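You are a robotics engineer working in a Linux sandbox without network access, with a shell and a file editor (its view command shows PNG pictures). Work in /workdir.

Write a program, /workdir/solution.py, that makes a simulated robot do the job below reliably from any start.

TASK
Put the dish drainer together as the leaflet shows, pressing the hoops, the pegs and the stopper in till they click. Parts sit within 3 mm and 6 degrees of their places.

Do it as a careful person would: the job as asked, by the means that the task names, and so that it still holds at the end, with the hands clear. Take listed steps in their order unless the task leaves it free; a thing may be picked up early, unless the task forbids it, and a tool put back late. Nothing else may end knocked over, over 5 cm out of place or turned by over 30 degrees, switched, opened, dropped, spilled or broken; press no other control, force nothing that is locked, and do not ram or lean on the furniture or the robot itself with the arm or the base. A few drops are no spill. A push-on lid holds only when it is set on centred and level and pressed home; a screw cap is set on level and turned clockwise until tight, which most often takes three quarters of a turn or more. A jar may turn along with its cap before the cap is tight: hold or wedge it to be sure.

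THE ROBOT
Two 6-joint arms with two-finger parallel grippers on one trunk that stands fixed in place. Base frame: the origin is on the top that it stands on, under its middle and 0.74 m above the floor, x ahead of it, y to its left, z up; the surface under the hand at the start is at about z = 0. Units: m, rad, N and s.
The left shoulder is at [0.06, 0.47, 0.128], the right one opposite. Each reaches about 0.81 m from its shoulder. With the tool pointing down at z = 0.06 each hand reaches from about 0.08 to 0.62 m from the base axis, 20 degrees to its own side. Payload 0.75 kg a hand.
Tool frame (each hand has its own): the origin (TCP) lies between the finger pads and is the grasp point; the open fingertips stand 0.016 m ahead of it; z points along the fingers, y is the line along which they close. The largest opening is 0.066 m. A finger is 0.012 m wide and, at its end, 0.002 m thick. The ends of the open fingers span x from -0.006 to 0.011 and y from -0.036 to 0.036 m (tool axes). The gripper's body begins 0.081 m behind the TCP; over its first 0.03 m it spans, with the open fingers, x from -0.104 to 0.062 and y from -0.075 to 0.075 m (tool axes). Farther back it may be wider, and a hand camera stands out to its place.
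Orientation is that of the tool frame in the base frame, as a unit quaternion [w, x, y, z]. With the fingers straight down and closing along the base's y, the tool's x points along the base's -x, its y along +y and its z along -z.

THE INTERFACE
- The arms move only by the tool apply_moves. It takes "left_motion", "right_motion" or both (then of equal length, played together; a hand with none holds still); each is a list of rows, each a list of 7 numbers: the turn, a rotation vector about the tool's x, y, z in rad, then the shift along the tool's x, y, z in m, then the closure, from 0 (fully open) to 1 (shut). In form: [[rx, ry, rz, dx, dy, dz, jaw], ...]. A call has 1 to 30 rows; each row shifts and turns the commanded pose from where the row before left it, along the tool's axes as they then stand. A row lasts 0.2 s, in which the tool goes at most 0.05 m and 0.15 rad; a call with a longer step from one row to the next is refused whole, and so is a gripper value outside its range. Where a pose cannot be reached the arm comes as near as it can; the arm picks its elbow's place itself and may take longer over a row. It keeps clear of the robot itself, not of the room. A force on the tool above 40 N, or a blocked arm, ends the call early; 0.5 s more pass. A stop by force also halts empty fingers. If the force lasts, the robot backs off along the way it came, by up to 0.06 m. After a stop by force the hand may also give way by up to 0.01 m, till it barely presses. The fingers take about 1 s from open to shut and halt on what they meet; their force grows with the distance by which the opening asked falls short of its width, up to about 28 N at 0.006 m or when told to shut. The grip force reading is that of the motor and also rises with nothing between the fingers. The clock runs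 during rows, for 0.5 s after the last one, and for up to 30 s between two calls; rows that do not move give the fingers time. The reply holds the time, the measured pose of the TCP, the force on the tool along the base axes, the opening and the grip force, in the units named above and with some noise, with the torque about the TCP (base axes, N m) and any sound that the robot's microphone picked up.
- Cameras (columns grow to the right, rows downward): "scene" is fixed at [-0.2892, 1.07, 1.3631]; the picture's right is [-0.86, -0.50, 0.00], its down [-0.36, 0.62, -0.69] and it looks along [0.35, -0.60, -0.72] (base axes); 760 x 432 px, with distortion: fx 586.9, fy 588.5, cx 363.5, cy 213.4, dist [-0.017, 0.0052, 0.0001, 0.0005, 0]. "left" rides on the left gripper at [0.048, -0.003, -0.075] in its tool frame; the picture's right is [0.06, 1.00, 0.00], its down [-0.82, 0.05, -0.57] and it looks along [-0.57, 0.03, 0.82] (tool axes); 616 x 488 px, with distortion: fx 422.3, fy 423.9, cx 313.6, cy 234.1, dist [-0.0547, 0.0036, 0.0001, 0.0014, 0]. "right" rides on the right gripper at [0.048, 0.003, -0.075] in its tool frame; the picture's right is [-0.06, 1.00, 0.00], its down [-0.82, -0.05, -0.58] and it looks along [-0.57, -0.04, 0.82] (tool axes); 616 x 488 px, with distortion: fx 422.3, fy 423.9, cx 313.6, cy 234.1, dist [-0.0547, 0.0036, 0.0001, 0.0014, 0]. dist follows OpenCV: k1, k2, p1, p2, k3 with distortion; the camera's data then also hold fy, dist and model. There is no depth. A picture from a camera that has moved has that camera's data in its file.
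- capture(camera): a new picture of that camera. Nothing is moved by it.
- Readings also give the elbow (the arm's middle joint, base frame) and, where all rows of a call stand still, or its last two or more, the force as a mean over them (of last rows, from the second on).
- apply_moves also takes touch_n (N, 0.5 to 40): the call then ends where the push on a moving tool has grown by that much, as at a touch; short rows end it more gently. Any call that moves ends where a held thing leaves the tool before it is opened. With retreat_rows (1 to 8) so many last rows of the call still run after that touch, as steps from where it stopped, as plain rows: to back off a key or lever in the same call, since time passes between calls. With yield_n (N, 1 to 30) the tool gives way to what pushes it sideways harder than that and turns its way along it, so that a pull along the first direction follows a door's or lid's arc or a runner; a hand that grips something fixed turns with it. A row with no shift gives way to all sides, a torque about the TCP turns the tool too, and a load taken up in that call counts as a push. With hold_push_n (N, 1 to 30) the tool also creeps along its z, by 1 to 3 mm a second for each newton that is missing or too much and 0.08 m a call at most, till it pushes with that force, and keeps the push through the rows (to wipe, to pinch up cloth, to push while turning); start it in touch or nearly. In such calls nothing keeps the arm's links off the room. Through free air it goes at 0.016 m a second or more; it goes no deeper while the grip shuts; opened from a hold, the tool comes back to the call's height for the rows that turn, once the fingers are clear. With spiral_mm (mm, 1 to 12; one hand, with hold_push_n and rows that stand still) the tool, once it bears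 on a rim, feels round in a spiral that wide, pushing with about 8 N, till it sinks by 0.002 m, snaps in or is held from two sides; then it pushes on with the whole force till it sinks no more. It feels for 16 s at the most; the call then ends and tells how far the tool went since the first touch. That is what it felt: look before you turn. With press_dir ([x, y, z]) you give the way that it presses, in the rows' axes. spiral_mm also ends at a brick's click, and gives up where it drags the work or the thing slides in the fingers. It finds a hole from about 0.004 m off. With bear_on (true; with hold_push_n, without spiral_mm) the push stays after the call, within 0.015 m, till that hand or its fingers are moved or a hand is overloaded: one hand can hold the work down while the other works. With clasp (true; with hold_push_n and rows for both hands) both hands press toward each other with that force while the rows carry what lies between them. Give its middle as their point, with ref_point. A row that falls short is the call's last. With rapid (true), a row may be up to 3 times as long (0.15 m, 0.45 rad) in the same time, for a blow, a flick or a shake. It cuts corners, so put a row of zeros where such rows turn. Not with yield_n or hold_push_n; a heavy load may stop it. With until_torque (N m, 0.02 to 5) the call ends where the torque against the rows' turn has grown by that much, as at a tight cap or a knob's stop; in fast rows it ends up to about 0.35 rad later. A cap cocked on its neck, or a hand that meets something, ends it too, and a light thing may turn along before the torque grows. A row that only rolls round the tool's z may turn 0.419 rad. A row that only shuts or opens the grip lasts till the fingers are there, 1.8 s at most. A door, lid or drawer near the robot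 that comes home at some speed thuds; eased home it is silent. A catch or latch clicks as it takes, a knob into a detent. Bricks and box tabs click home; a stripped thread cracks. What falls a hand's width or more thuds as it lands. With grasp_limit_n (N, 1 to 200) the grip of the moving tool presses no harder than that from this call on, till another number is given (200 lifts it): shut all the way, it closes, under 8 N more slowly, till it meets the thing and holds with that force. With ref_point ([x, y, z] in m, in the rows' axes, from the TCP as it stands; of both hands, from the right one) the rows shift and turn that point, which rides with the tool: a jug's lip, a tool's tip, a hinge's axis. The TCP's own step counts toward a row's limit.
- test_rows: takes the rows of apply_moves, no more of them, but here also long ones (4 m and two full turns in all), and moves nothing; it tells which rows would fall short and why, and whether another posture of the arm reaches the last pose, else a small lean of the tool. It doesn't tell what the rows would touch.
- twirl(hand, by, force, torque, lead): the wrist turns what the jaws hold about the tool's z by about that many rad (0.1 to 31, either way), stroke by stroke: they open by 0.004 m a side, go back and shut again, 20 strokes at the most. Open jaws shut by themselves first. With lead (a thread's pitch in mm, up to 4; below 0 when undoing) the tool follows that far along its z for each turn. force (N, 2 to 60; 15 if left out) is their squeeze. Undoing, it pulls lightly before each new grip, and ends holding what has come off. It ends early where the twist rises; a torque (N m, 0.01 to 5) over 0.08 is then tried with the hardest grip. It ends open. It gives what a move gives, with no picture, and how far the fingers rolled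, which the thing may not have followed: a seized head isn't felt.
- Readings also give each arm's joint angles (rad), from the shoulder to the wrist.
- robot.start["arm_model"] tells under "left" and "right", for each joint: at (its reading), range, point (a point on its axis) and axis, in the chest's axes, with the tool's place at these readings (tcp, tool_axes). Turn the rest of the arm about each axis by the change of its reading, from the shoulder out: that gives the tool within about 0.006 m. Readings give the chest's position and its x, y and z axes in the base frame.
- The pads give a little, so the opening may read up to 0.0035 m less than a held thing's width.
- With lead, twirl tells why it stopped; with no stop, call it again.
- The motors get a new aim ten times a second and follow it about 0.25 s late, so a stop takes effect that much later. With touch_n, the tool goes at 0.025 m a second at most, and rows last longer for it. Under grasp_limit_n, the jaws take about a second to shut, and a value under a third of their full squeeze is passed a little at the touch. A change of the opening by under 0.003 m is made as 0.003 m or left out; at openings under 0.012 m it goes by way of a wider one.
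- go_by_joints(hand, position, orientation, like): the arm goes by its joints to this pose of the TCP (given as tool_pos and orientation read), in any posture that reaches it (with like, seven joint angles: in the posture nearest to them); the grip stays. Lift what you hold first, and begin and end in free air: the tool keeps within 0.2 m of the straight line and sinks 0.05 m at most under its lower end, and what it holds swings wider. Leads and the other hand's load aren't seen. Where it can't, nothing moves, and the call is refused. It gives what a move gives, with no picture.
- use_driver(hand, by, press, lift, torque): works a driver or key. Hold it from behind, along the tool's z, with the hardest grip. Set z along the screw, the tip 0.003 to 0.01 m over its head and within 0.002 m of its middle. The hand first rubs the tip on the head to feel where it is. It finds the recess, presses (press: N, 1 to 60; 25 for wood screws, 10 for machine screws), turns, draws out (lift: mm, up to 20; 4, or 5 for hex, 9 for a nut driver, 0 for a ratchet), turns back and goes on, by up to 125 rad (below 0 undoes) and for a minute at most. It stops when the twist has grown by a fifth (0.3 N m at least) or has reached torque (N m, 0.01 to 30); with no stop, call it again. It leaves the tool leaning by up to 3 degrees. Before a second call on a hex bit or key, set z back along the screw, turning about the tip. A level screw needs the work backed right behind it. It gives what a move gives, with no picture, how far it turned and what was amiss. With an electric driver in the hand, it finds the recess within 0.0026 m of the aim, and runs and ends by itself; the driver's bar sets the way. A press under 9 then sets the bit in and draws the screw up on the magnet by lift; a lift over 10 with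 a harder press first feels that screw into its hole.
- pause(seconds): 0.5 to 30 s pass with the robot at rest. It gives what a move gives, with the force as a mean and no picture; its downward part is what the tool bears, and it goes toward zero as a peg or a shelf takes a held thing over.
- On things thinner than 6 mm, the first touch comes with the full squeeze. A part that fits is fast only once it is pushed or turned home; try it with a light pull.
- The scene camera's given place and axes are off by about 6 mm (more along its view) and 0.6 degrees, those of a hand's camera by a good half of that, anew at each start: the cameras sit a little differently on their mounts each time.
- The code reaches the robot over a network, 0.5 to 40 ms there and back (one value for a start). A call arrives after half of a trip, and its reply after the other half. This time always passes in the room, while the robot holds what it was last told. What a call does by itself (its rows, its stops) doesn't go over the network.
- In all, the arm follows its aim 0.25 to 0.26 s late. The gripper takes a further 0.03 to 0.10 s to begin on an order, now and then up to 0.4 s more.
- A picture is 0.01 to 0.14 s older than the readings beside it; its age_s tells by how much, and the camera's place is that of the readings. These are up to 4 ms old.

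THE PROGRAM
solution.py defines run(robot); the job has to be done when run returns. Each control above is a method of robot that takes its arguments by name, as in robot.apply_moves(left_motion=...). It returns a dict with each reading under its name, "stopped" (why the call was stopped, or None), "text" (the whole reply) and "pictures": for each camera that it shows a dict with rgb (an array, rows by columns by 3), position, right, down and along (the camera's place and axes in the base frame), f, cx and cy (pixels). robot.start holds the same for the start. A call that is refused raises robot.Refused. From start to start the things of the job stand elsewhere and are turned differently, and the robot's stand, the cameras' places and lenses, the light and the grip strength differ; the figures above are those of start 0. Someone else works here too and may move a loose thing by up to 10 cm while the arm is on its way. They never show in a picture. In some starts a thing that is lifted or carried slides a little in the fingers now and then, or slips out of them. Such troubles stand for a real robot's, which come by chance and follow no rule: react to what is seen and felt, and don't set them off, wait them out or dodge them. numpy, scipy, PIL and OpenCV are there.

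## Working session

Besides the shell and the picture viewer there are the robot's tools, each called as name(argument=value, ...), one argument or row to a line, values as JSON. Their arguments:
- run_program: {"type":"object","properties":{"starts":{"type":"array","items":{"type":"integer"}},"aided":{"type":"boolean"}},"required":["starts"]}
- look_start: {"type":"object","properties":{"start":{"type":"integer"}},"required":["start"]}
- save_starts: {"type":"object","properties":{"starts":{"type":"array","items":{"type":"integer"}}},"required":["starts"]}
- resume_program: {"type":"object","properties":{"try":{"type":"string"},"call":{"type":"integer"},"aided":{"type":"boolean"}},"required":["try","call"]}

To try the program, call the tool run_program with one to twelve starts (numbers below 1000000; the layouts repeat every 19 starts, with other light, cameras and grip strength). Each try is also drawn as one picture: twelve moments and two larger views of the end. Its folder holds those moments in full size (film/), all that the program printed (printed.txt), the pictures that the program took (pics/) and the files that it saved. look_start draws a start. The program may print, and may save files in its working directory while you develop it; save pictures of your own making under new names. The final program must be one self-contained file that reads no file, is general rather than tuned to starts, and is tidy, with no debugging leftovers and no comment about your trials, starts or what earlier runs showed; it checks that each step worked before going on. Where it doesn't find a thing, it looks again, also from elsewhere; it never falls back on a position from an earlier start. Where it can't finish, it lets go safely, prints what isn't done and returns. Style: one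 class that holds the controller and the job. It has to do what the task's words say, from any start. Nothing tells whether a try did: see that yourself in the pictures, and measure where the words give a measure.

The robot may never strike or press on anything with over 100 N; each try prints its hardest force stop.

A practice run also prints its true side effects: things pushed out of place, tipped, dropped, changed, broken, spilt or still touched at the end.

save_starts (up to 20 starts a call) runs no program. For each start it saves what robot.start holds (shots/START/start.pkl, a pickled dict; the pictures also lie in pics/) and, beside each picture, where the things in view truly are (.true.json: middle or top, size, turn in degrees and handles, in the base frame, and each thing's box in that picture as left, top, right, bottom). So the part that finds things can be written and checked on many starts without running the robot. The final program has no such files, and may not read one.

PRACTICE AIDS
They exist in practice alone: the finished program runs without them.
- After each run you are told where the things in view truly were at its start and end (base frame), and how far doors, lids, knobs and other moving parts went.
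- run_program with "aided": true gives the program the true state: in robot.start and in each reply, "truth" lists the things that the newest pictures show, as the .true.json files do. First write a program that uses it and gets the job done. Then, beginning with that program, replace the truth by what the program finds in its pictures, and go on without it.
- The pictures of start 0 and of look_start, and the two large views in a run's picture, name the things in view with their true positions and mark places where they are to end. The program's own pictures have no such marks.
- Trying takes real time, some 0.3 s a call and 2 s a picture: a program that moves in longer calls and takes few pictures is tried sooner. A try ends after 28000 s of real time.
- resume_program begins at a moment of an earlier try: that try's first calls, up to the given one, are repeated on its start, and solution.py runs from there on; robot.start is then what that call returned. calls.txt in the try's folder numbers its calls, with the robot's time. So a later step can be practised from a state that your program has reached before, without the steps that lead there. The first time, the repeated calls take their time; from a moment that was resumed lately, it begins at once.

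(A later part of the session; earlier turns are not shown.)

View /workdir/v/a.png

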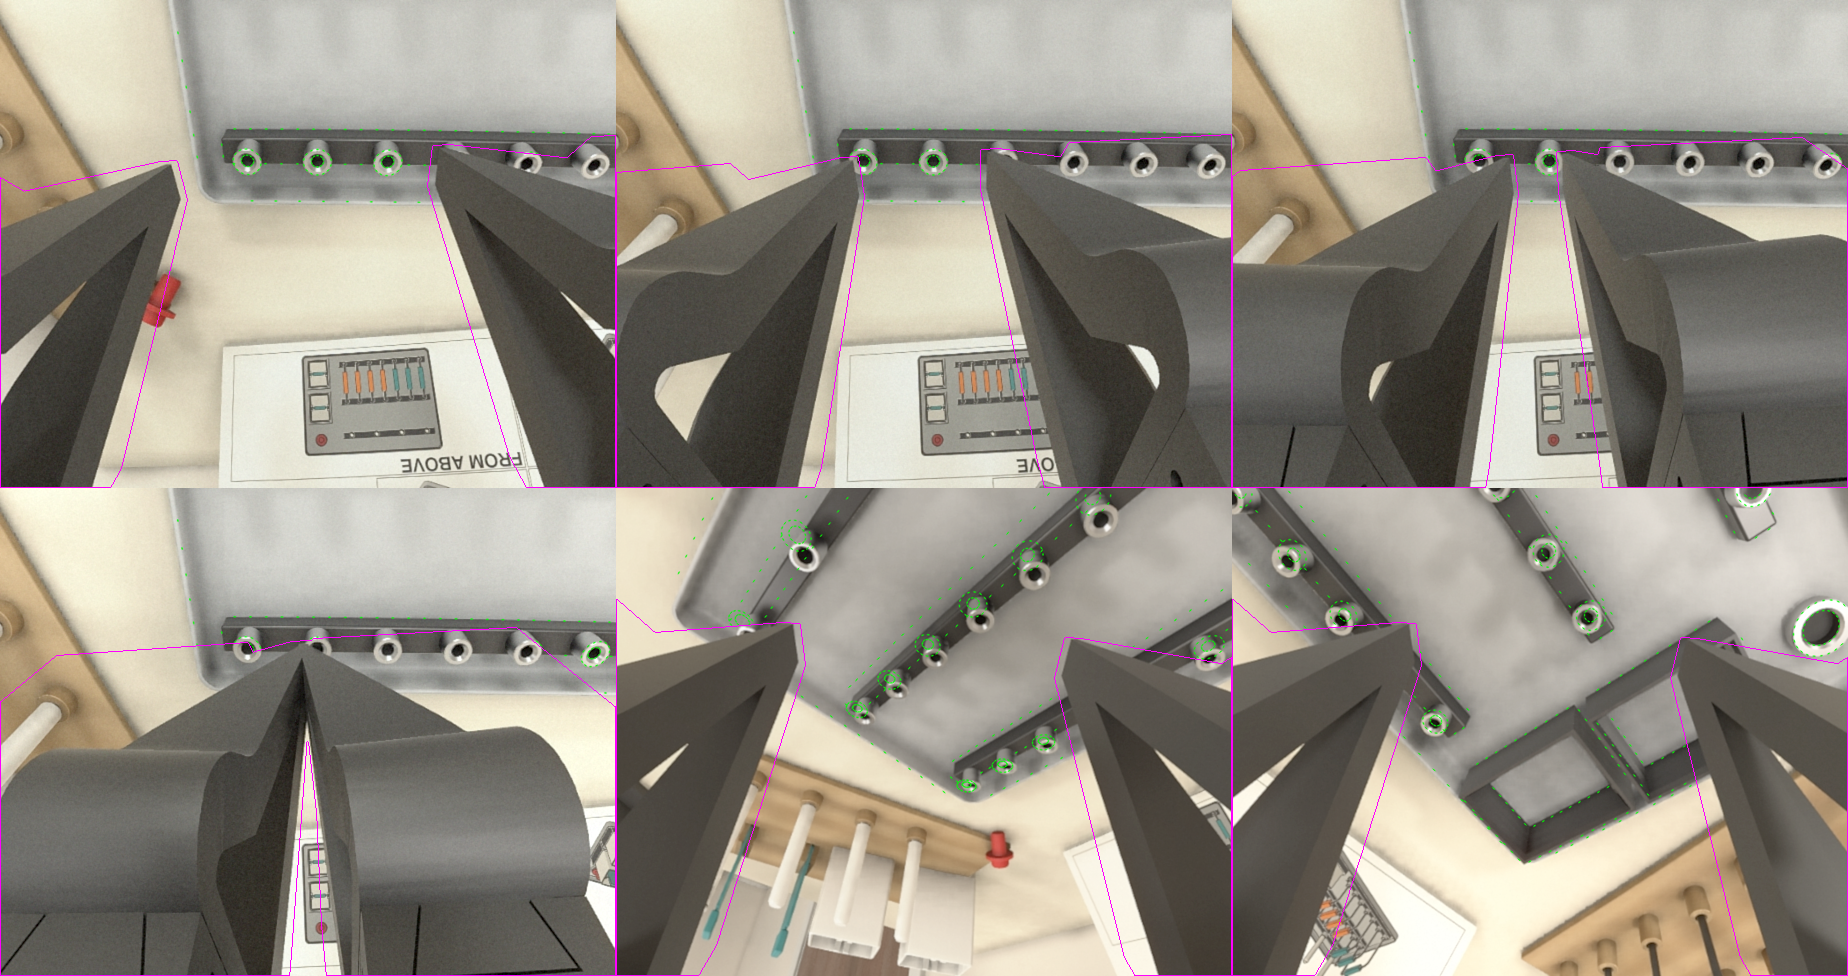

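```bash
cd /workdir && ls -la . src runs && cat src/a_geo.py src/b_shape.py
```

```text
.:
total 124
drwxr-xr-x  8 agent agent 4096 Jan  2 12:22 .
drwxr-xr-x 22 root  root  4096 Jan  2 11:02 ..
-rw-r--r--  1 agent agent 7162 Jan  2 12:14 Ms.pkl
-rw-r--r--  1 agent agent 8059 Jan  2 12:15 Ms2.pkl
-rw-r--r--  1 agent agent  487 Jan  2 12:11 an1.py
-rw-r--r--  1 agent agent 2450 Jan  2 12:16 an2.py
-rw-r--r--  1 agent agent 1361 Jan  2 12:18 an3.py
-rw-r--r--  1 agent agent 1743 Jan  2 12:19 an4.py
-rw-r--r--  1 agent agent 1887 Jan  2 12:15 ba.py
-rw-r--r--  1 agent agent  611 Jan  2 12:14 ba0.py
-rw-r--r--  1 agent agent  758 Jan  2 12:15 ba1.py
-rw-r--r--  1 agent agent  239 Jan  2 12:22 build.py
-rw-r--r--  1 agent agent  835 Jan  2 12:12 cam.py
-rw-r--r--  1 agent agent 1938 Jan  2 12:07 dev.py
-rw-r--r--  1 agent agent 1973 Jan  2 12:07 exp1.py
-rw-r--r--  1 agent agent 7601 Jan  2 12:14 fit0.py
-rw-r--r--  1 agent agent 1729 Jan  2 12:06 kin.py
-rw-r--r--  1 agent agent  864 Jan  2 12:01 mont.py
-rw-r--r--  1 agent agent 1216 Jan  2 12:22 off.py
drwxr-xr-x  2 agent agent 4096 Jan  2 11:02 pics
drwxr-xr-x  4 agent agent 4096 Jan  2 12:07 runs
drwxr-xr-x 21 agent agent 4096 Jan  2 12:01 shots
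-rw-r--r--  1 agent agent 5640 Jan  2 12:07 solution.py
drwxr-xr-x  2 agent agent 4096 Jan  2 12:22 src
drwxr-xr-x  3 agent agent 4096 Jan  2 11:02 start0
-rw-r--r--  1 agent agent  608 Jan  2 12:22 t1.py
drwxr-xr-x  2 agent agent 4096 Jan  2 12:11 v

runs:
total 16
drwxr-xr-x 4 agent agent 4096 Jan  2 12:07 .
drwxr-xr-x 8 agent agent 4096 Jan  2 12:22 ..
drwxr-xr-x 4 agent agent 4096 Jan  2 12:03 002_start0
drwxr-xr-x 4 agent agent 4096 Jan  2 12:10 003_start6

src:
total 40
drwxr-xr-x 2 agent agent 4096 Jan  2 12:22 .
drwxr-xr-x 8 agent agent 4096 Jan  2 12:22 ..
-rw-r--r-- 1 agent agent 4435 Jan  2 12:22 a_geo.py
-rw-r--r-- 1 agent agent 6696 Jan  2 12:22 b_shape.py
-rw-r--r-- 1 agent agent 1941 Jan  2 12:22 c_parts.py
-rw-r--r-- 1 agent agent 9758 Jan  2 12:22 d_vision.py
"""Assembles the dish drainer with two arms and their hand cameras."""

import itertools
from types import SimpleNamespace as Record

import cv2
import numpy as np
from scipy.spatial.transform import Rotation

MM = 1e-3
DEG = np.pi / 180
EX, EY, EZ = np.eye(3)
DOWN = np.diag([-1.0, 1.0, -1.0])
HANDS = ("left", "right")


# ------------------------------------------------------------------ geometry

def mm(*values):
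    return np.array(values, float) * MM


def length(v):
    return np.linalg.norm(v, axis=-1)


def unit(v):
    return v / np.maximum(length(v), 1e-12)[..., None]


def rot(v):
    """Rotation matrix of a rotation vector."""
    return cv2.Rodrigues(np.array(v, float))[0]


def rotvec(R):
    return Rotation.from_matrix(R).as_rotvec()


def pose(R=None, p=None):
    M = np.eye(4)
    if R is not None:
        M[:3, :3] = R
    if p is not None:
        M[:3, 3] = p
    return M


def shift(p):
    return pose(p=p)


def upright(x, y, z, yaw):
    return pose(rot(EZ * yaw), (x, y, z))


def inv(M):
    return pose(M[:3, :3].T, -M[:3, :3].T @ M[:3, 3])


def at(M, P):
    return np.asarray(P, float) @ M[:3, :3].T + M[:3, 3]


def yaw_of(M):
    return np.arctan2(M[1, 0] - M[0, 1], M[0, 0] + M[1, 1])


def tilt_of(M):
    return np.arccos(np.clip(M[2, 2], -1, 1))


def wrap(a, period=2 * np.pi):
    return (a + period / 2) % period - period / 2


def nudge(M, d):
    """M moved by d[:3] and turned about its own origin by d[3:], both in the outer axes."""
    return pose(rot(d[3:]) @ M[:3, :3], M[:3, 3] + d[:3])


def gap(A, B):
    """The nudge that takes B to A."""
    return np.r_[A[:3, 3] - B[:3, 3], rotvec(A[:3, :3] @ B[:3, :3].T)]


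def turn_onto(a, b):
    """The smallest rotation that takes direction a to direction b."""
    c = np.cross(a, b)
    axis = unit(c) if length(c) > 1e-9 else unit(np.cross(a, (0.6, 0.64, 0.48)))
    return rot(axis * np.arctan2(length(c), np.dot(a, b)))


def stiffness(position, angle):
    """Information matrix of a pose with these spreads (m and rad; one value or three)."""
    return np.diag(np.r_[np.ones(3) * position, np.ones(3) * angle] ** -2.0)


# ------------------------------------------------------------------ the arms

SHOULDER = {"left": np.array([0.06, 0.47, 0.128]), "right": np.array([0.06, -0.47, 0.128])}
UPPER_ARM, FOREARM, WRIST = np.array([0.06, 0.0, 0.3]), 0.3, 0.1997
JOINT_LOW = np.array([-2.9, -1.7, 0.42, -2.6, 0.3, -2.88])
JOINT_HIGH = np.array([2.9, 1.15, 2.95, 2.6, 2.1, 2.88])


def about_y(a):
    c, s = np.cos(a), np.sin(a)
    return np.array([[c, 0, s], [0, 1, 0], [-s, 0, c]])


def about_z(a):
    c, s = np.cos(a), np.sin(a)
    return np.array([[c, -s, 0], [s, c, 0], [0, 0, 1]])


def chain(hand, q):
    """The tool's pose, the six joint axes and a point on each."""
    waist = about_z(q[0])
    elbow = SHOULDER[hand] + waist @ about_y(q[1]) @ UPPER_ARM
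    fore = waist @ about_y(q[1] + q[2])
    wrist = elbow + FOREARM * fore[:, 2]
    bent = fore @ about_z(q[3]) @ about_y(q[4])
    axes = np.array([EZ, waist[:, 1], waist[:, 1], fore[:, 2], bent[:, 1], bent[:, 2]])
    points = np.array([SHOULDER[hand]] * 2 + [elbow] + [wrist] * 3)
    return pose(bent @ about_z(q[5]), wrist + WRIST * bent[:, 2]), axes, points


def tool_at(hand, q):
    return chain(hand, q)[0]


def jacobian(hand, q, point):
    """Nudge of a frame at `point` that rides on the tool, for each joint's turn."""
    _, axes, points = chain(hand, q)
    return np.c_[np.cross(axes, point - points), axes].T


def solve_joints(hand, M):
    """Joint angles for a tool pose; the arm is stretched toward a pose beyond its reach."""
    w = M[:3, 3] - WRIST * M[:3, 2] - SHOULDER[hand]
    upper, crank = length(UPPER_ARM), np.arctan2(UPPER_ARM[0], UPPER_ARM[2])
    bend = np.arccos(np.clip((w @ w - upper ** 2 - FOREARM ** 2) / (2 * upper * FOREARM), -1, 1))
    waist = np.arctan2(w[1], w[0])
    lean = (np.arctan2(np.hypot(w[0], w[1]), w[2]) - crank
            - np.arctan2(FOREARM * np.sin(bend), upper + FOREARM * np.cos(bend)))
    W = (about_z(waist) @ about_y(lean + bend + crank)).T @ M[:3, :3]
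    return np.array([waist, lean, bend + crank, np.arctan2(W[1, 2], W[0, 2]),
                     np.arccos(np.clip(W[2, 2], -1, 1)), np.arctan2(W[2, 1], -W[2, 0])])


def joint_room(q):
    """How far the joints are from their limits; below zero they are beyond."""
    return min((q - JOINT_LOW).min(), (JOINT_HIGH - q).min())


# ------------------------------------------------------------------ shapes
# A shape is a set of edge points, which the cameras look for, and of solids (boxes and
# cylinders), which hide edges and which the hands keep clear of.

GREY, WHITE, RED, TEAL, ORANGE = range(5)
TINTS = np.array([[0.3, 0.45, 0.25], [-0.3, 0.2, 1.1], [1.0, -1.0, 0.0],
                  [-1.3, 0.6, 0.7], [1.1, -0.7, -0.4]], np.float32)


def points(P, tangent, face, other_face, inside, tint, radius=0.0):
    """Edge points between two faces; `inside` is 1 where the thing is brighter in the tint
    than what lies around it and -1 where it is darker. With a second face the edge counts
    only as an outline; with a radius the points lie on the axis of a round bar."""
    rows = np.zeros((len(P), 15))
    rows[:, :3], rows[:, 3:6], rows[:, 6:9], rows[:, 9:12] = P, tangent, face, other_face
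    rows[:, 12:] = inside, tint, radius
    return [("edge", rows)]


def between(a, b, n):
    return a + np.outer((np.arange(n) + 0.5) / max(n, 1), b - a)


def box(lo, hi):
    return [("solid", (shift((lo + hi) / 2), np.abs(hi - lo) / 2, False))]


def tube(a, b, radius):
    half = np.array([radius, radius, length(b - a) / 2])
    return [("solid", (pose(turn_onto(EZ, unit(b - a)), (a + b) / 2), half, True))]


def ring(centre, radius, n, inside, tint, face=0 * EZ):
    a = (np.arange(n) + 0.5) * 2 * np.pi / n
    out = np.c_[np.cos(a), np.sin(a), 0 * a]
    return points(centre + radius * out, np.cross(EZ, out), out, face, inside, tint)


def bar(a, b, radius, n, inside, tint):
    """A round bar with its two outlines."""
    P, along = between(a, b, n), unit(b - a)
    return (points(P, along, 0, 0, inside, tint, radius)
            + points(P, -along, 0, 0, inside, tint, radius) + tube(a, b, radius))


def frame(centre, half, n, inside, tint, face=0 * EZ, cut=1 * MM):
    """A level rectangle, less `cut` at the corners; n points along x and along y."""
    items = []
    for k, side in itertools.product((0, 1), (1, -1)):
        out, along = side * np.eye(3)[k], np.eye(3)[1 - k]
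        middle, reach = centre + out * half[k], along * (half[1 - k] - cut)
        items += points(between(middle - reach, middle + reach, n[1 - k]), along, out, face,
                        inside, tint)
    return items


def outline(lo, hi, n, inside, tint, bevel=0.0):
    """The twelve edges of a box; n points along x, y and z."""
    items, centre, half, E = [], (lo + hi) / 2, (hi - lo) / 2, np.eye(3)
    for k, s, t in itertools.product(range(3), (1, -1), (1, -1)):
        i, j = (k + 1) % 3, (k + 2) % 3
        middle = centre + s * E[i] * (half[i] - bevel) + t * E[j] * (half[j] - bevel)
        reach = E[k] * (half[k] - 2 * bevel)
        items += points(between(middle - reach, middle + reach, n[k]), E[k], s * E[i], t * E[j],
                        inside, tint)
    return items


def walls(centre, half, height, thick):
    """The four walls of an open box that stands on `centre`."""
    items = []
    for k, side in itertools.product((0, 1), (1, -1)):
        lo, hi = np.r_[-half, 0.0], np.r_[half, height]
        lo[k], hi[k] = side * half[k], side * (half[k] - thick)
        items += box(centre + lo, centre + hi)
    return items


def shape(items, plain=False):
    """A plain shape is of one colour, so that its edges do not show against itself."""
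    solids = [item for kind, item in items if kind == "solid"]
    edges = [item for kind, item in items if kind == "edge"]
    return Record(edges=np.vstack([np.zeros((0, 15))] + edges), plain=plain,
                  poses=np.array([s[0] for s in solids]).reshape(-1, 4, 4),
                  half=np.array([s[1] for s in solids]).reshape(-1, 3),
                  round=np.array([s[2] for s in solids], bool))


def gather(things):
    """The solids of (shape, pose) pairs as one shape."""
    things = list(things) + [(shape([]), np.eye(4))]
    return Record(poses=np.concatenate([M @ s.poses for s, M in things]),
                  half=np.concatenate([s.half for s, _ in things]),
                  round=np.concatenate([s.round for s, _ in things]))


def in_solids(solids, P):
    """The points in each solid's own frame: solids by points by 3."""
    return (P[None] - solids.poses[:, None, :3, 3]) @ solids.poses[:, :3, :3]


def distances(solids, P):
    """Each point's distance from the nearest solid; below zero it is inside."""
    if not len(solids.half):
        return np.full(len(P), 1.0)
    L = np.abs(in_solids(solids, P))
    L[solids.round, :, 0] = length(L[solids.round, :, :2])
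    L -= solids.half[:, None]
    L[solids.round, :, 1] = -1
    return (length(np.maximum(L, 0)) + np.minimum(L.max(2), 0)).min(0)


def hidden(solids, eye, P, grow):
    """Which of the points the solids, grown by `grow`, hide from the eye."""
    if not len(solids.half) or not len(P):
        return np.zeros(len(P), bool)
    o = in_solids(solids, eye[None])
    d = (P - eye)[None] @ solids.poses[:, :3, :3]
    d[np.abs(d) < 1e-9] = 1e-9
    half = np.maximum(solids.half + grow, 1e-5)[:, None]
    t0, t1 = (-half - o) / d, (half - o) / d
    near, far = np.minimum(t0, t1).max(2), np.maximum(t0, t1).min(2)
    k = solids.round
    a, b = np.sum(d[k, :, :2] ** 2, 2), np.sum(d[k, :, :2] * o[k, :, :2], 2)
    root = np.sqrt(np.maximum(b * b - a * (np.sum(o[k, :, :2] ** 2, 2) - half[k, :, 0] ** 2), 0))
    near[k], far[k] = np.maximum(near[k], (-b - root) / a), np.minimum(far[k], (-b + root) / a)
    return ((near < far) & (near < 1) & (far > 0)).any(0)


def edges_from(form, eye):
    """Edge points and outward directions for an eye in the shape's frame, and which count."""
    E = form.edges
    P, out = E[:, :3].copy(), E[:, 6:9] + E[:, 9:12]
    w = eye - P
    counts = np.sum(w * E[:, 6:9], 1) * np.sum(w * E[:, 9:12], 1) <= 0
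    k = E[:, 14] > 0
    along, radius = E[k, 3:6], E[k, 14:]
    w = w[k] - np.sum(w[k] * along, 1, keepdims=True) * along
    ratio = np.minimum(radius / np.maximum(length(w), 1e-9)[:, None], 0.99)
    out[k] = ratio * unit(w) + np.sqrt(1 - ratio ** 2) * np.cross(along, unit(w))
    P[k] += radius * out[k]
    return P, out, counts


def visible_edges(form, eye, among=None):
    """Numbers, places and outward directions of the edge points that show from the eye."""
    P, out, counts = edges_from(form, eye)
    k = np.flatnonzero(counts if among is None else counts & among(P))
    if form.plain:
        ray = unit(P[k] - eye)
        aside = unit(out[k] - np.sum(out[k] * ray, 1, keepdims=True) * ray)
        k = k[~hidden(form, eye, P[k] + 1.2 * MM * aside + 0.2 * ray, 0.0)]
    else:
        k = k[~hidden(form, eye, P[k], -0.5 * MM)]
    return k, P[k], out[k]
```

```bash
cd /workdir && cat src/c_parts.py src/d_vision.py build.py off.py mont.py t1.py
```

```text
# ------------------------------------------------------------------ the kit
# The base's frame: x along its rails toward the pockets, y toward the pegs, z up.

PEG_SOCKETS = [mm(-145 + 66 * i, 85, 31.7) for i in range(4)]
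HOOP_SOCKETS = [mm(-150 + 35 * i, -50, 30.7) for i in range(7)]
DRAIN = mm(135, 93, 13.3)
POCKETS = [mm(133.3, 13, 5), mm(133.3, -77.2, 5)]
POCKET_TOP = 36 * MM
BASE_HALF = mm(180, 130)


def socket(top, foot, radius, bore, n):
    return (tube(np.r_[top[:2], foot], top - mm(0, 0, 2), radius)
            + ring(top, radius, n + 4, 1, GREY) + ring(top - mm(0, 0, 1.3), bore, n, -1, GREY))


def base_shape():
    items = []
    for first, last, y in ((-167.1, 75.1, 85), (-165, 75, 0), (-165, 75, -100)):
        centre, half = mm((first + last) / 2, y, 0), mm((last - first) / 2, 7.45)
        items += box(centre - np.r_[half, 0], centre + np.r_[half, 16.8 * MM])
        items += frame(centre + mm(0, 0, 16.8), half, (28, 2), -1, GREY, EZ)
        items += frame(centre + mm(0, 0, 5.2), half, (28, 2), -1, GREY, -EZ)
    for top in PEG_SOCKETS:
        items += socket(top, 16 * MM, 7.3 * MM, 4.12 * MM, 12)
    for top, side in itertools.product(HOOP_SOCKETS, (50, -50)):
        items += socket(top + mm(0, side, 0), 16 * MM, 6.9 * MM, 3.07 * MM, 10)
    items += socket(DRAIN, 0, 14.5 * MM, 9.03 * MM, 20)
    for floor in POCKETS:
        items += walls(floor, mm(30.9, 39.5), POCKET_TOP - floor[2], 2 * MM)
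        items += frame(floor + mm(0, 0, 31), mm(30.9, 39.5), (8, 10), -1, GREY, EZ)
        items += frame(floor + mm(0, 0, 0.2), mm(30.9, 39.5), (8, 10), -1, GREY, -EZ)
        items += frame(floor + mm(0, 0, 0.2), mm(28.9, 37.5), (8, 10), 1, GREY)
    items += frame(mm(0, 0, 22), mm(177.4, 127.3), (24, 18), -1, GREY, cut=20 * MM)
    items += walls(mm(0, 0, 0), BASE_HALF, 21.5 * MM, 2.2 * MM)
    return shape(items + box(np.r_[-BASE_HALF, 0], np.r_[BASE_HALF, 4.5 * MM]))


BASE = base_shape()


# ------------------------------------------------------------------ pictures

FINGER = [mm(-3, -1, 18, 8, -1, 18, -3, 3, 18, 8, 3, 18,
             -28, 4, -40, 17, 3, -22, -28, 30, -40, 21, 23, -22),
          mm(17, 3, -22, 21, 23, -22, 31, 4, -32, 31, 28, -32, 30, 4, -48, 30, 31, -48,
             -28, 4, -40, -28, 30, -40, -20, 4, -62, -20, 31, -62, 22, 4, -62, 22, 31, -62)]
BINS = 16


def camera_pose(picture):
    U, _, V = np.linalg.svd(np.c_[picture["right"], picture["down"], picture["along"]])
    return pose(U @ V, picture["position"])


def make_view(picture, cam):
    """A picture prepared for measuring, with the camera's pose `cam`."""
    rgb = np.asarray(picture["rgb"])
    smooth = cv2.GaussianBlur(rgb.astype(np.float32), (0, 0), 0.7)
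    return Record(rgb=rgb, smooth=smooth, tints=[smooth @ t for t in TINTS], cam=cam, maps={},
                  focal=np.array([picture["f"], picture.get("fy", picture["f"])]),
                  centre=np.array([picture["cx"], picture["cy"]]),
                  dist=np.array(picture.get("dist", np.zeros(5)), float),
                  size=np.array(rgb.shape[1::-1]), free=np.ones(rgb.shape[:2], bool))


def moved_view(view, cam):
    return Record(**{**vars(view), "cam": cam})


def project(view, P):
    """Pixels of points; those behind the camera fall far outside the picture."""
    C = (P - view.cam[:3, 3]) @ view.cam[:3, :3]
    z = np.maximum(C[..., 2], 1e-3)
    x, y = C[..., 0] / z, C[..., 1] / z
    k1, k2, p1, p2, k3 = view.dist
    r2 = np.minimum(x * x + y * y, 2.0)
    g = 1 + r2 * (k1 + r2 * (k2 + r2 * k3))
    cross = 2 * np.clip(x * y, -1, 1)
    uv = np.stack([x * g + p1 * cross + p2 * (r2 + 2 * np.minimum(x * x, 2)),
                   y * g + p2 * cross + p1 * (r2 + 2 * np.minimum(y * y, 2))], -1)
    return np.where(C[..., 2:] > 5e-3, uv * view.focal + view.centre, -1e4)


def rays(view, uv):
    """Directions in which the pixels look."""
    K = np.r_[np.c_[np.diag(view.focal), view.centre], [EZ]]
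    xy = cv2.undistortPoints(np.reshape(uv, (-1, 1, 2)).astype(float), K, view.dist)[:, 0]
    return unit(np.c_[xy, np.ones(len(xy))] @ view.cam[:3, :3].T)


def in_picture(view, uv, margin=3):
    """Which pixels lie in the picture and are not covered by the fingers."""
    inside = ((uv > margin) & (uv < view.size - 1 - margin)).all(-1)
    ij = np.where(inside[..., None], uv, 0).round().astype(int)
    return inside & view.free[ij[..., 1], ij[..., 0]]


def cover_fingers(view, mount, opening, margin):
    """Marks the pixels that the hand's own fingers cover."""
    mask = np.zeros(view.free.shape, np.uint8)
    for piece, side in itertools.product(FINGER, (1, -1)):
        P = (piece.reshape(-1, 3) + EY * opening / 2) * (1, side, 1)
        uv = project(moved_view(view, mount), P)
        uv = np.clip(uv[uv[:, 0] > -9e3], -4e3, 4e3)
        cv2.fillConvexPoly(mask, cv2.convexHull(uv.round().astype(np.int32)), 1)
    disc = cv2.getStructuringElement(cv2.MORPH_ELLIPSE, (2 * margin + 1,) * 2)
    view.free = cv2.dilate(mask, disc) == 0


def edge_pixels(view, form, k, M, P, out):
    """Pixels of the edge points and the picture's normals there, toward the brighter side."""
    R, P = M[..., :3, :3].swapaxes(-1, -2), P @ M[..., :3, :3].swapaxes(-1, -2) + M[..., None, :3, 3]
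    uv = project(view, P)
    normal = unit(project(view, P + 1e-4 * form.edges[k, 3:6] @ R) - uv)[..., ::-1] * (1, -1)
    side = np.sum((project(view, P + 1e-4 * out @ R) - uv) * normal, -1) * form.edges[k, 12]
    return P, uv, normal * np.where(side > 0, -1, 1)[..., None]


def samples(view, form, M, around=None):
    """The numbers of the edge points of a shape at pose M that the view can see."""
    k, P, _ = visible_edges(form, at(inv(M), view.cam[:3, 3]),
                            lambda P: in_picture(view, project(view, at(M, P))))
    if around is not None:
        k = k[~hidden(around, view.cam[:3, 3], at(M, P), 1 * MM)]
    return k


def measure(view, form, k, M, reach):
    """How far, in pixels, the picture's edges lie from the shape's, and how strong they are."""
    P, out, _ = edges_from(form, at(inv(M), view.cam[:3, 3]))
    P, uv, normal = edge_pixels(view, form, k, M, P[k], out[k])
    s = np.arange(-reach - 1.5, reach + 1.6, 0.5)
    grid = (uv[:, None, None] + s[:, None] * normal[:, None, None]
            + np.array([-1, 0, 1])[:, None, None] * (normal[:, ::-1] * (1, -1))[:, None, None])
    profile, tints = np.zeros((len(k), len(s))), form.edges[k, 13].astype(int)
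    for tint in np.unique(tints):
        strip = grid[tints == tint].reshape(-1, len(s), 2).astype(np.float32)
        values = cv2.remap(view.tints[tint], strip, None, cv2.INTER_CUBIC,
                           borderMode=cv2.BORDER_REPLICATE)
        profile[tints == tint] = values.reshape(-1, 3, len(s)).mean(1)
    slope = profile[:, 2:] - profile[:, :-2]
    slope = np.where(form.edges[k, 12:13] == 0, np.abs(slope), slope)
    before, top, after, s = slope[:, :-2], slope[:, 1:-1], slope[:, 2:], s[2:-2]
    merit = np.minimum(top, 12 + 0.15 * top) * np.exp(-(s / reach) ** 2)
    merit *= (top >= before) & (top > after) & (top > 1.5)
    best = np.arange(len(k)), merit.argmax(1)
    bend = np.minimum(before[best] - 2 * top[best] + after[best], -1e-6)
    found = (merit[best] > 0) & in_picture(view, uv, 1)
    offset = np.where(found, s[best[1]] + 0.25 * (before[best] - after[best]) / bend, 0)
    pull = np.stack([np.sum((project(view, P + 1e-5 * e) - uv) * normal, 1) for e in np.eye(3)], 1)
    pull = pull * found[:, None] / 1e-5
    return offset, top[best] * found, np.c_[pull, np.cross(P - M[:3, 3], pull)]


def fit(views, form, M, prior, around=None, reaches=(8, 5, 3, 2, 2), anchor=None):
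    """Fits a shape's pose to the edges in the views, held toward `anchor` by the prior."""
    anchor = M if anchor is None else anchor
    result = Record(pose=M, info=np.zeros((6, 6)), hits=0, share=0.0, count=0)
    for step, reach in enumerate(reaches):
        if step % 2 == 0:
            seen = [(view, samples(view, form, M, around)) for view in views]
        found = [measure(view, form, k, M, reach) for view, k in seen if len(k)]
        if not found:
            return result
        offset, strength, J = (np.concatenate(column) for column in zip(*found))
        trust, d = np.minimum(strength / 10, 1) ** 2, np.zeros(6)
        for scale in (0.7, 0.4, 0.25, 0.25):
            weight = trust / (1 + ((offset - J @ d) / (scale * reach)) ** 2) ** 2
            info = J.T @ (J * weight[:, None])
            d = np.linalg.solve(info + prior, J.T @ (weight * offset) + prior @ gap(anchor, M))
        M = nudge(M, d)
    good = (strength > 2.5) & (np.abs(offset - J @ d) < 1)
    return Record(pose=M, info=info, hits=int(good.sum()), share=good.mean(), count=len(good))


def edge_maps(view, tint, blur):
    """How much each pixel's surroundings look like an edge of each direction."""
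    if (tint, blur) not in view.maps:
        image = cv2.GaussianBlur(view.tints[tint], (0, 0), 0.9)
        gx, gy = (cv2.Sobel(image, cv2.CV_32F, *order) / 8 for order in ((1, 0), (0, 1)))
        size = np.hypot(gx, gy) + 1e-3
        weight = size ** 2 / (size ** 2 + (3.5 if tint <= WHITE else 7) ** 2) * view.free
        disc = cv2.getStructuringElement(cv2.MORPH_ELLIPSE, (2 * (blur // 2) + 1,) * 2)
        maps = []
        for a in np.arange(BINS) * 2 * np.pi / BINS:
            along = np.maximum(gx * np.float32(np.cos(a)) + gy * np.float32(np.sin(a)), 0) / size
            spread = cv2.dilate((along ** 2) ** 3 * weight, disc)
            maps.append(cv2.GaussianBlur(spread, (0, 0), 0.5 * blur))
        view.maps[tint, blur] = np.array(maps)
    return view.maps[tint, blur]


def sweep(views, form, turns, places, blur, most=60):
    """Scores a shape at every pair of a rotation and a place: turns by places."""
    total, count = np.zeros((2, len(turns), len(places)))
    for (i, R), view in itertools.product(enumerate(turns), views):
        k, P, out = visible_edges(form, (view.cam[:3, 3] - places.mean(0)) @ R)
        pick = np.unique(np.linspace(0, len(k) - 1, most).astype(int))[:len(k)]
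        k, P, out = k[pick], P[pick], out[pick]
        M = np.tile(pose(R), (len(places), 1, 1))
        M[:, :3, 3] = places
        _, uv, normal = edge_pixels(view, form, k, M, P, out)
        inside = in_picture(view, uv)
        u, v = np.where(inside[..., None], uv, 0).round().astype(int).transpose(2, 0, 1)
        b = np.round(np.arctan2(normal[..., 1], normal[..., 0]) * BINS / (2 * np.pi)).astype(int)
        for tint in np.unique(form.edges[k, 13]).astype(int):
            m = form.edges[k, 13] == tint
            value = edge_maps(view, tint, blur)[b[:, m] % BINS, v[:, m], u[:, m]]
            total[i] += (value * inside[:, m]).sum(1)
        count[i] += inside.sum(1)
    return total / (count + 0.25 * most * len(views))


def best_poses(scores, turns, places, n, apart=0.012, angle=15 * DEG):
    """The n best of the swept poses that differ from each other."""
    chosen = []
    for index in np.argsort(-scores, axis=None)[:60 * n]:
        i, j = np.unravel_index(index, scores.shape)
        if all(length(M[:3, 3] - places[j]) > apart
               or np.trace(M[:3, :3].T @ turns[i]) < 1 + 2 * np.cos(angle) for M in chosen):
            chosen.append(pose(turns[i], places[j]))
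        if len(chosen) == n:
            break
    return chosen


def grid(centre, reach, step):
    """Points round `centre`, out to `reach` (one value for x and y, or three)."""
    reach = np.r_[reach, reach, 0] if np.isscalar(reach) else reach
    axes = [c + np.arange(-(r // step), r // step + 0.5) * step for c, r in zip(centre, reach)]
    return np.stack(np.meshgrid(*axes), -1).reshape(-1, 3)
import sys,glob
def lib(): return ''.join(open(f).read() for f in sorted(glob.glob('/workdir/src/*.py')))
if __name__=='__main__':
    s=lib()
    for f in sys.argv[1:]: s+='\n'+open(f).read()
    open('/workdir/solution.py','w').write(s)
import build,pickle,time,json,sys,glob
from mont import mont
for _f in sorted(glob.glob('/workdir/src/*.py')): exec(compile(open(_f).read(),_f,'exec'))
np.set_printoptions(precision=2,suppress=True,linewidth=200)
def draw(view,things,z=1.5,around=None,crop=None,mask=True,col=(0,255,0),gamma=1):
    src=view.rgb[:,:,::-1]
    if gamma!=1: src=(255*(src/255.)**gamma).astype(np.uint8)
    im=cv2.resize(src,None,fx=z,fy=z,interpolation=cv2.INTER_CUBIC)
    for form,M in things:
        k=samples(view,form,M,around); P,out,_=edges_from(form,at(inv(M),view.cam[:3,3])); _,uv,n=edge_pixels(view,form,k,M,P[k],out[k])
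        for u,m in zip(uv,n):
            t=np.array([-m[1],m[0]])*1.0; a=((u-t+0.5)*z-0.5)*16; b=((u+t+0.5)*z-0.5)*16
            cv2.line(im,tuple(a.astype(int).tolist()),tuple(b.astype(int).tolist()),col,1,cv2.LINE_AA,4)
    if mask:
        cs,_=cv2.findContours(cv2.resize((~view.free).astype(np.uint8),im.shape[1::-1],interpolation=cv2.INTER_NEAREST),cv2.RETR_LIST,cv2.CHAIN_APPROX_SIMPLE); cv2.drawContours(im,cs,-1,(255,0,255),1)
    if crop is not None:
        x,y,w,h=[int(c*z) for c in crop]; x=max(0,min(x,im.shape[1]-w)); y=max(0,min(y,im.shape[0]-h)); im=im[y:y+h,x:x+w]
    return im
import cv2, numpy as np, sys
def mont(ims, cols, out, scale=1.0, labels=None):
    ims=[cv2.imread(i) if isinstance(i,str) else i for i in ims]
    ims=[cv2.resize(i,None,fx=scale,fy=scale,interpolation=cv2.INTER_CUBIC if scale>1 else cv2.INTER_AREA) for i in ims]
    h=max(i.shape[0] for i in ims); w=max(i.shape[1] for i in ims)
    rows=(len(ims)+cols-1)//cols
    M=np.zeros((rows*h,cols*w,3),np.uint8)
    for k,i in enumerate(ims):
        if i.ndim==2: i=cv2.cvtColor(i,cv2.COLOR_GRAY2BGR)
        i=i.copy()
        if labels: cv2.putText(i,str(labels[k]),(4,16),0,0.55,(0,0,255),2)
        M[k//cols*h:k//cols*h+i.shape[0],k%cols*w:k%cols*w+i.shape[1]]=i
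    cv2.imwrite(out,M)
if __name__=='__main__':
    out,cols,scale=sys.argv[1],int(sys.argv[2]),float(sys.argv[3])
    mont(sys.argv[4:],cols,out,scale,[s.split('/')[-1][:-4] for s in sys.argv[4:]])
from off import *
from an4 import truecam,CAL,MOUNT
L=pickle.load(open('runs/003_start6/log.pkl','rb'))
ims=[]
for p in [p for p in L['pics'] if p['tag']=='jaw'][::2]+[p for p in L['pics'] if p['tag']=='base'][:2]:
    h=p['cam']; v=make_view(p,truecam(p)); cover_fingers(v,nudge(MOUNT(1 if h=='left' else -1),CAL[h][1]),p['r'][h+'_opening'],1)
    t=time.time(); f=fit([v],BASE,upright(.255,.068,0,82.6*DEG),stiffness(.01,.05),reaches=(12,8,5,3,2,2)); print(f.hits,f.share,time.time()-t,gap(f.pose,upright(.255,.068,0,82.6*DEG))*1e3)
    ims.append(draw(v,[(BASE,f.pose)],1,gamma=.7))
mont(ims,3,'v/a.png')
```

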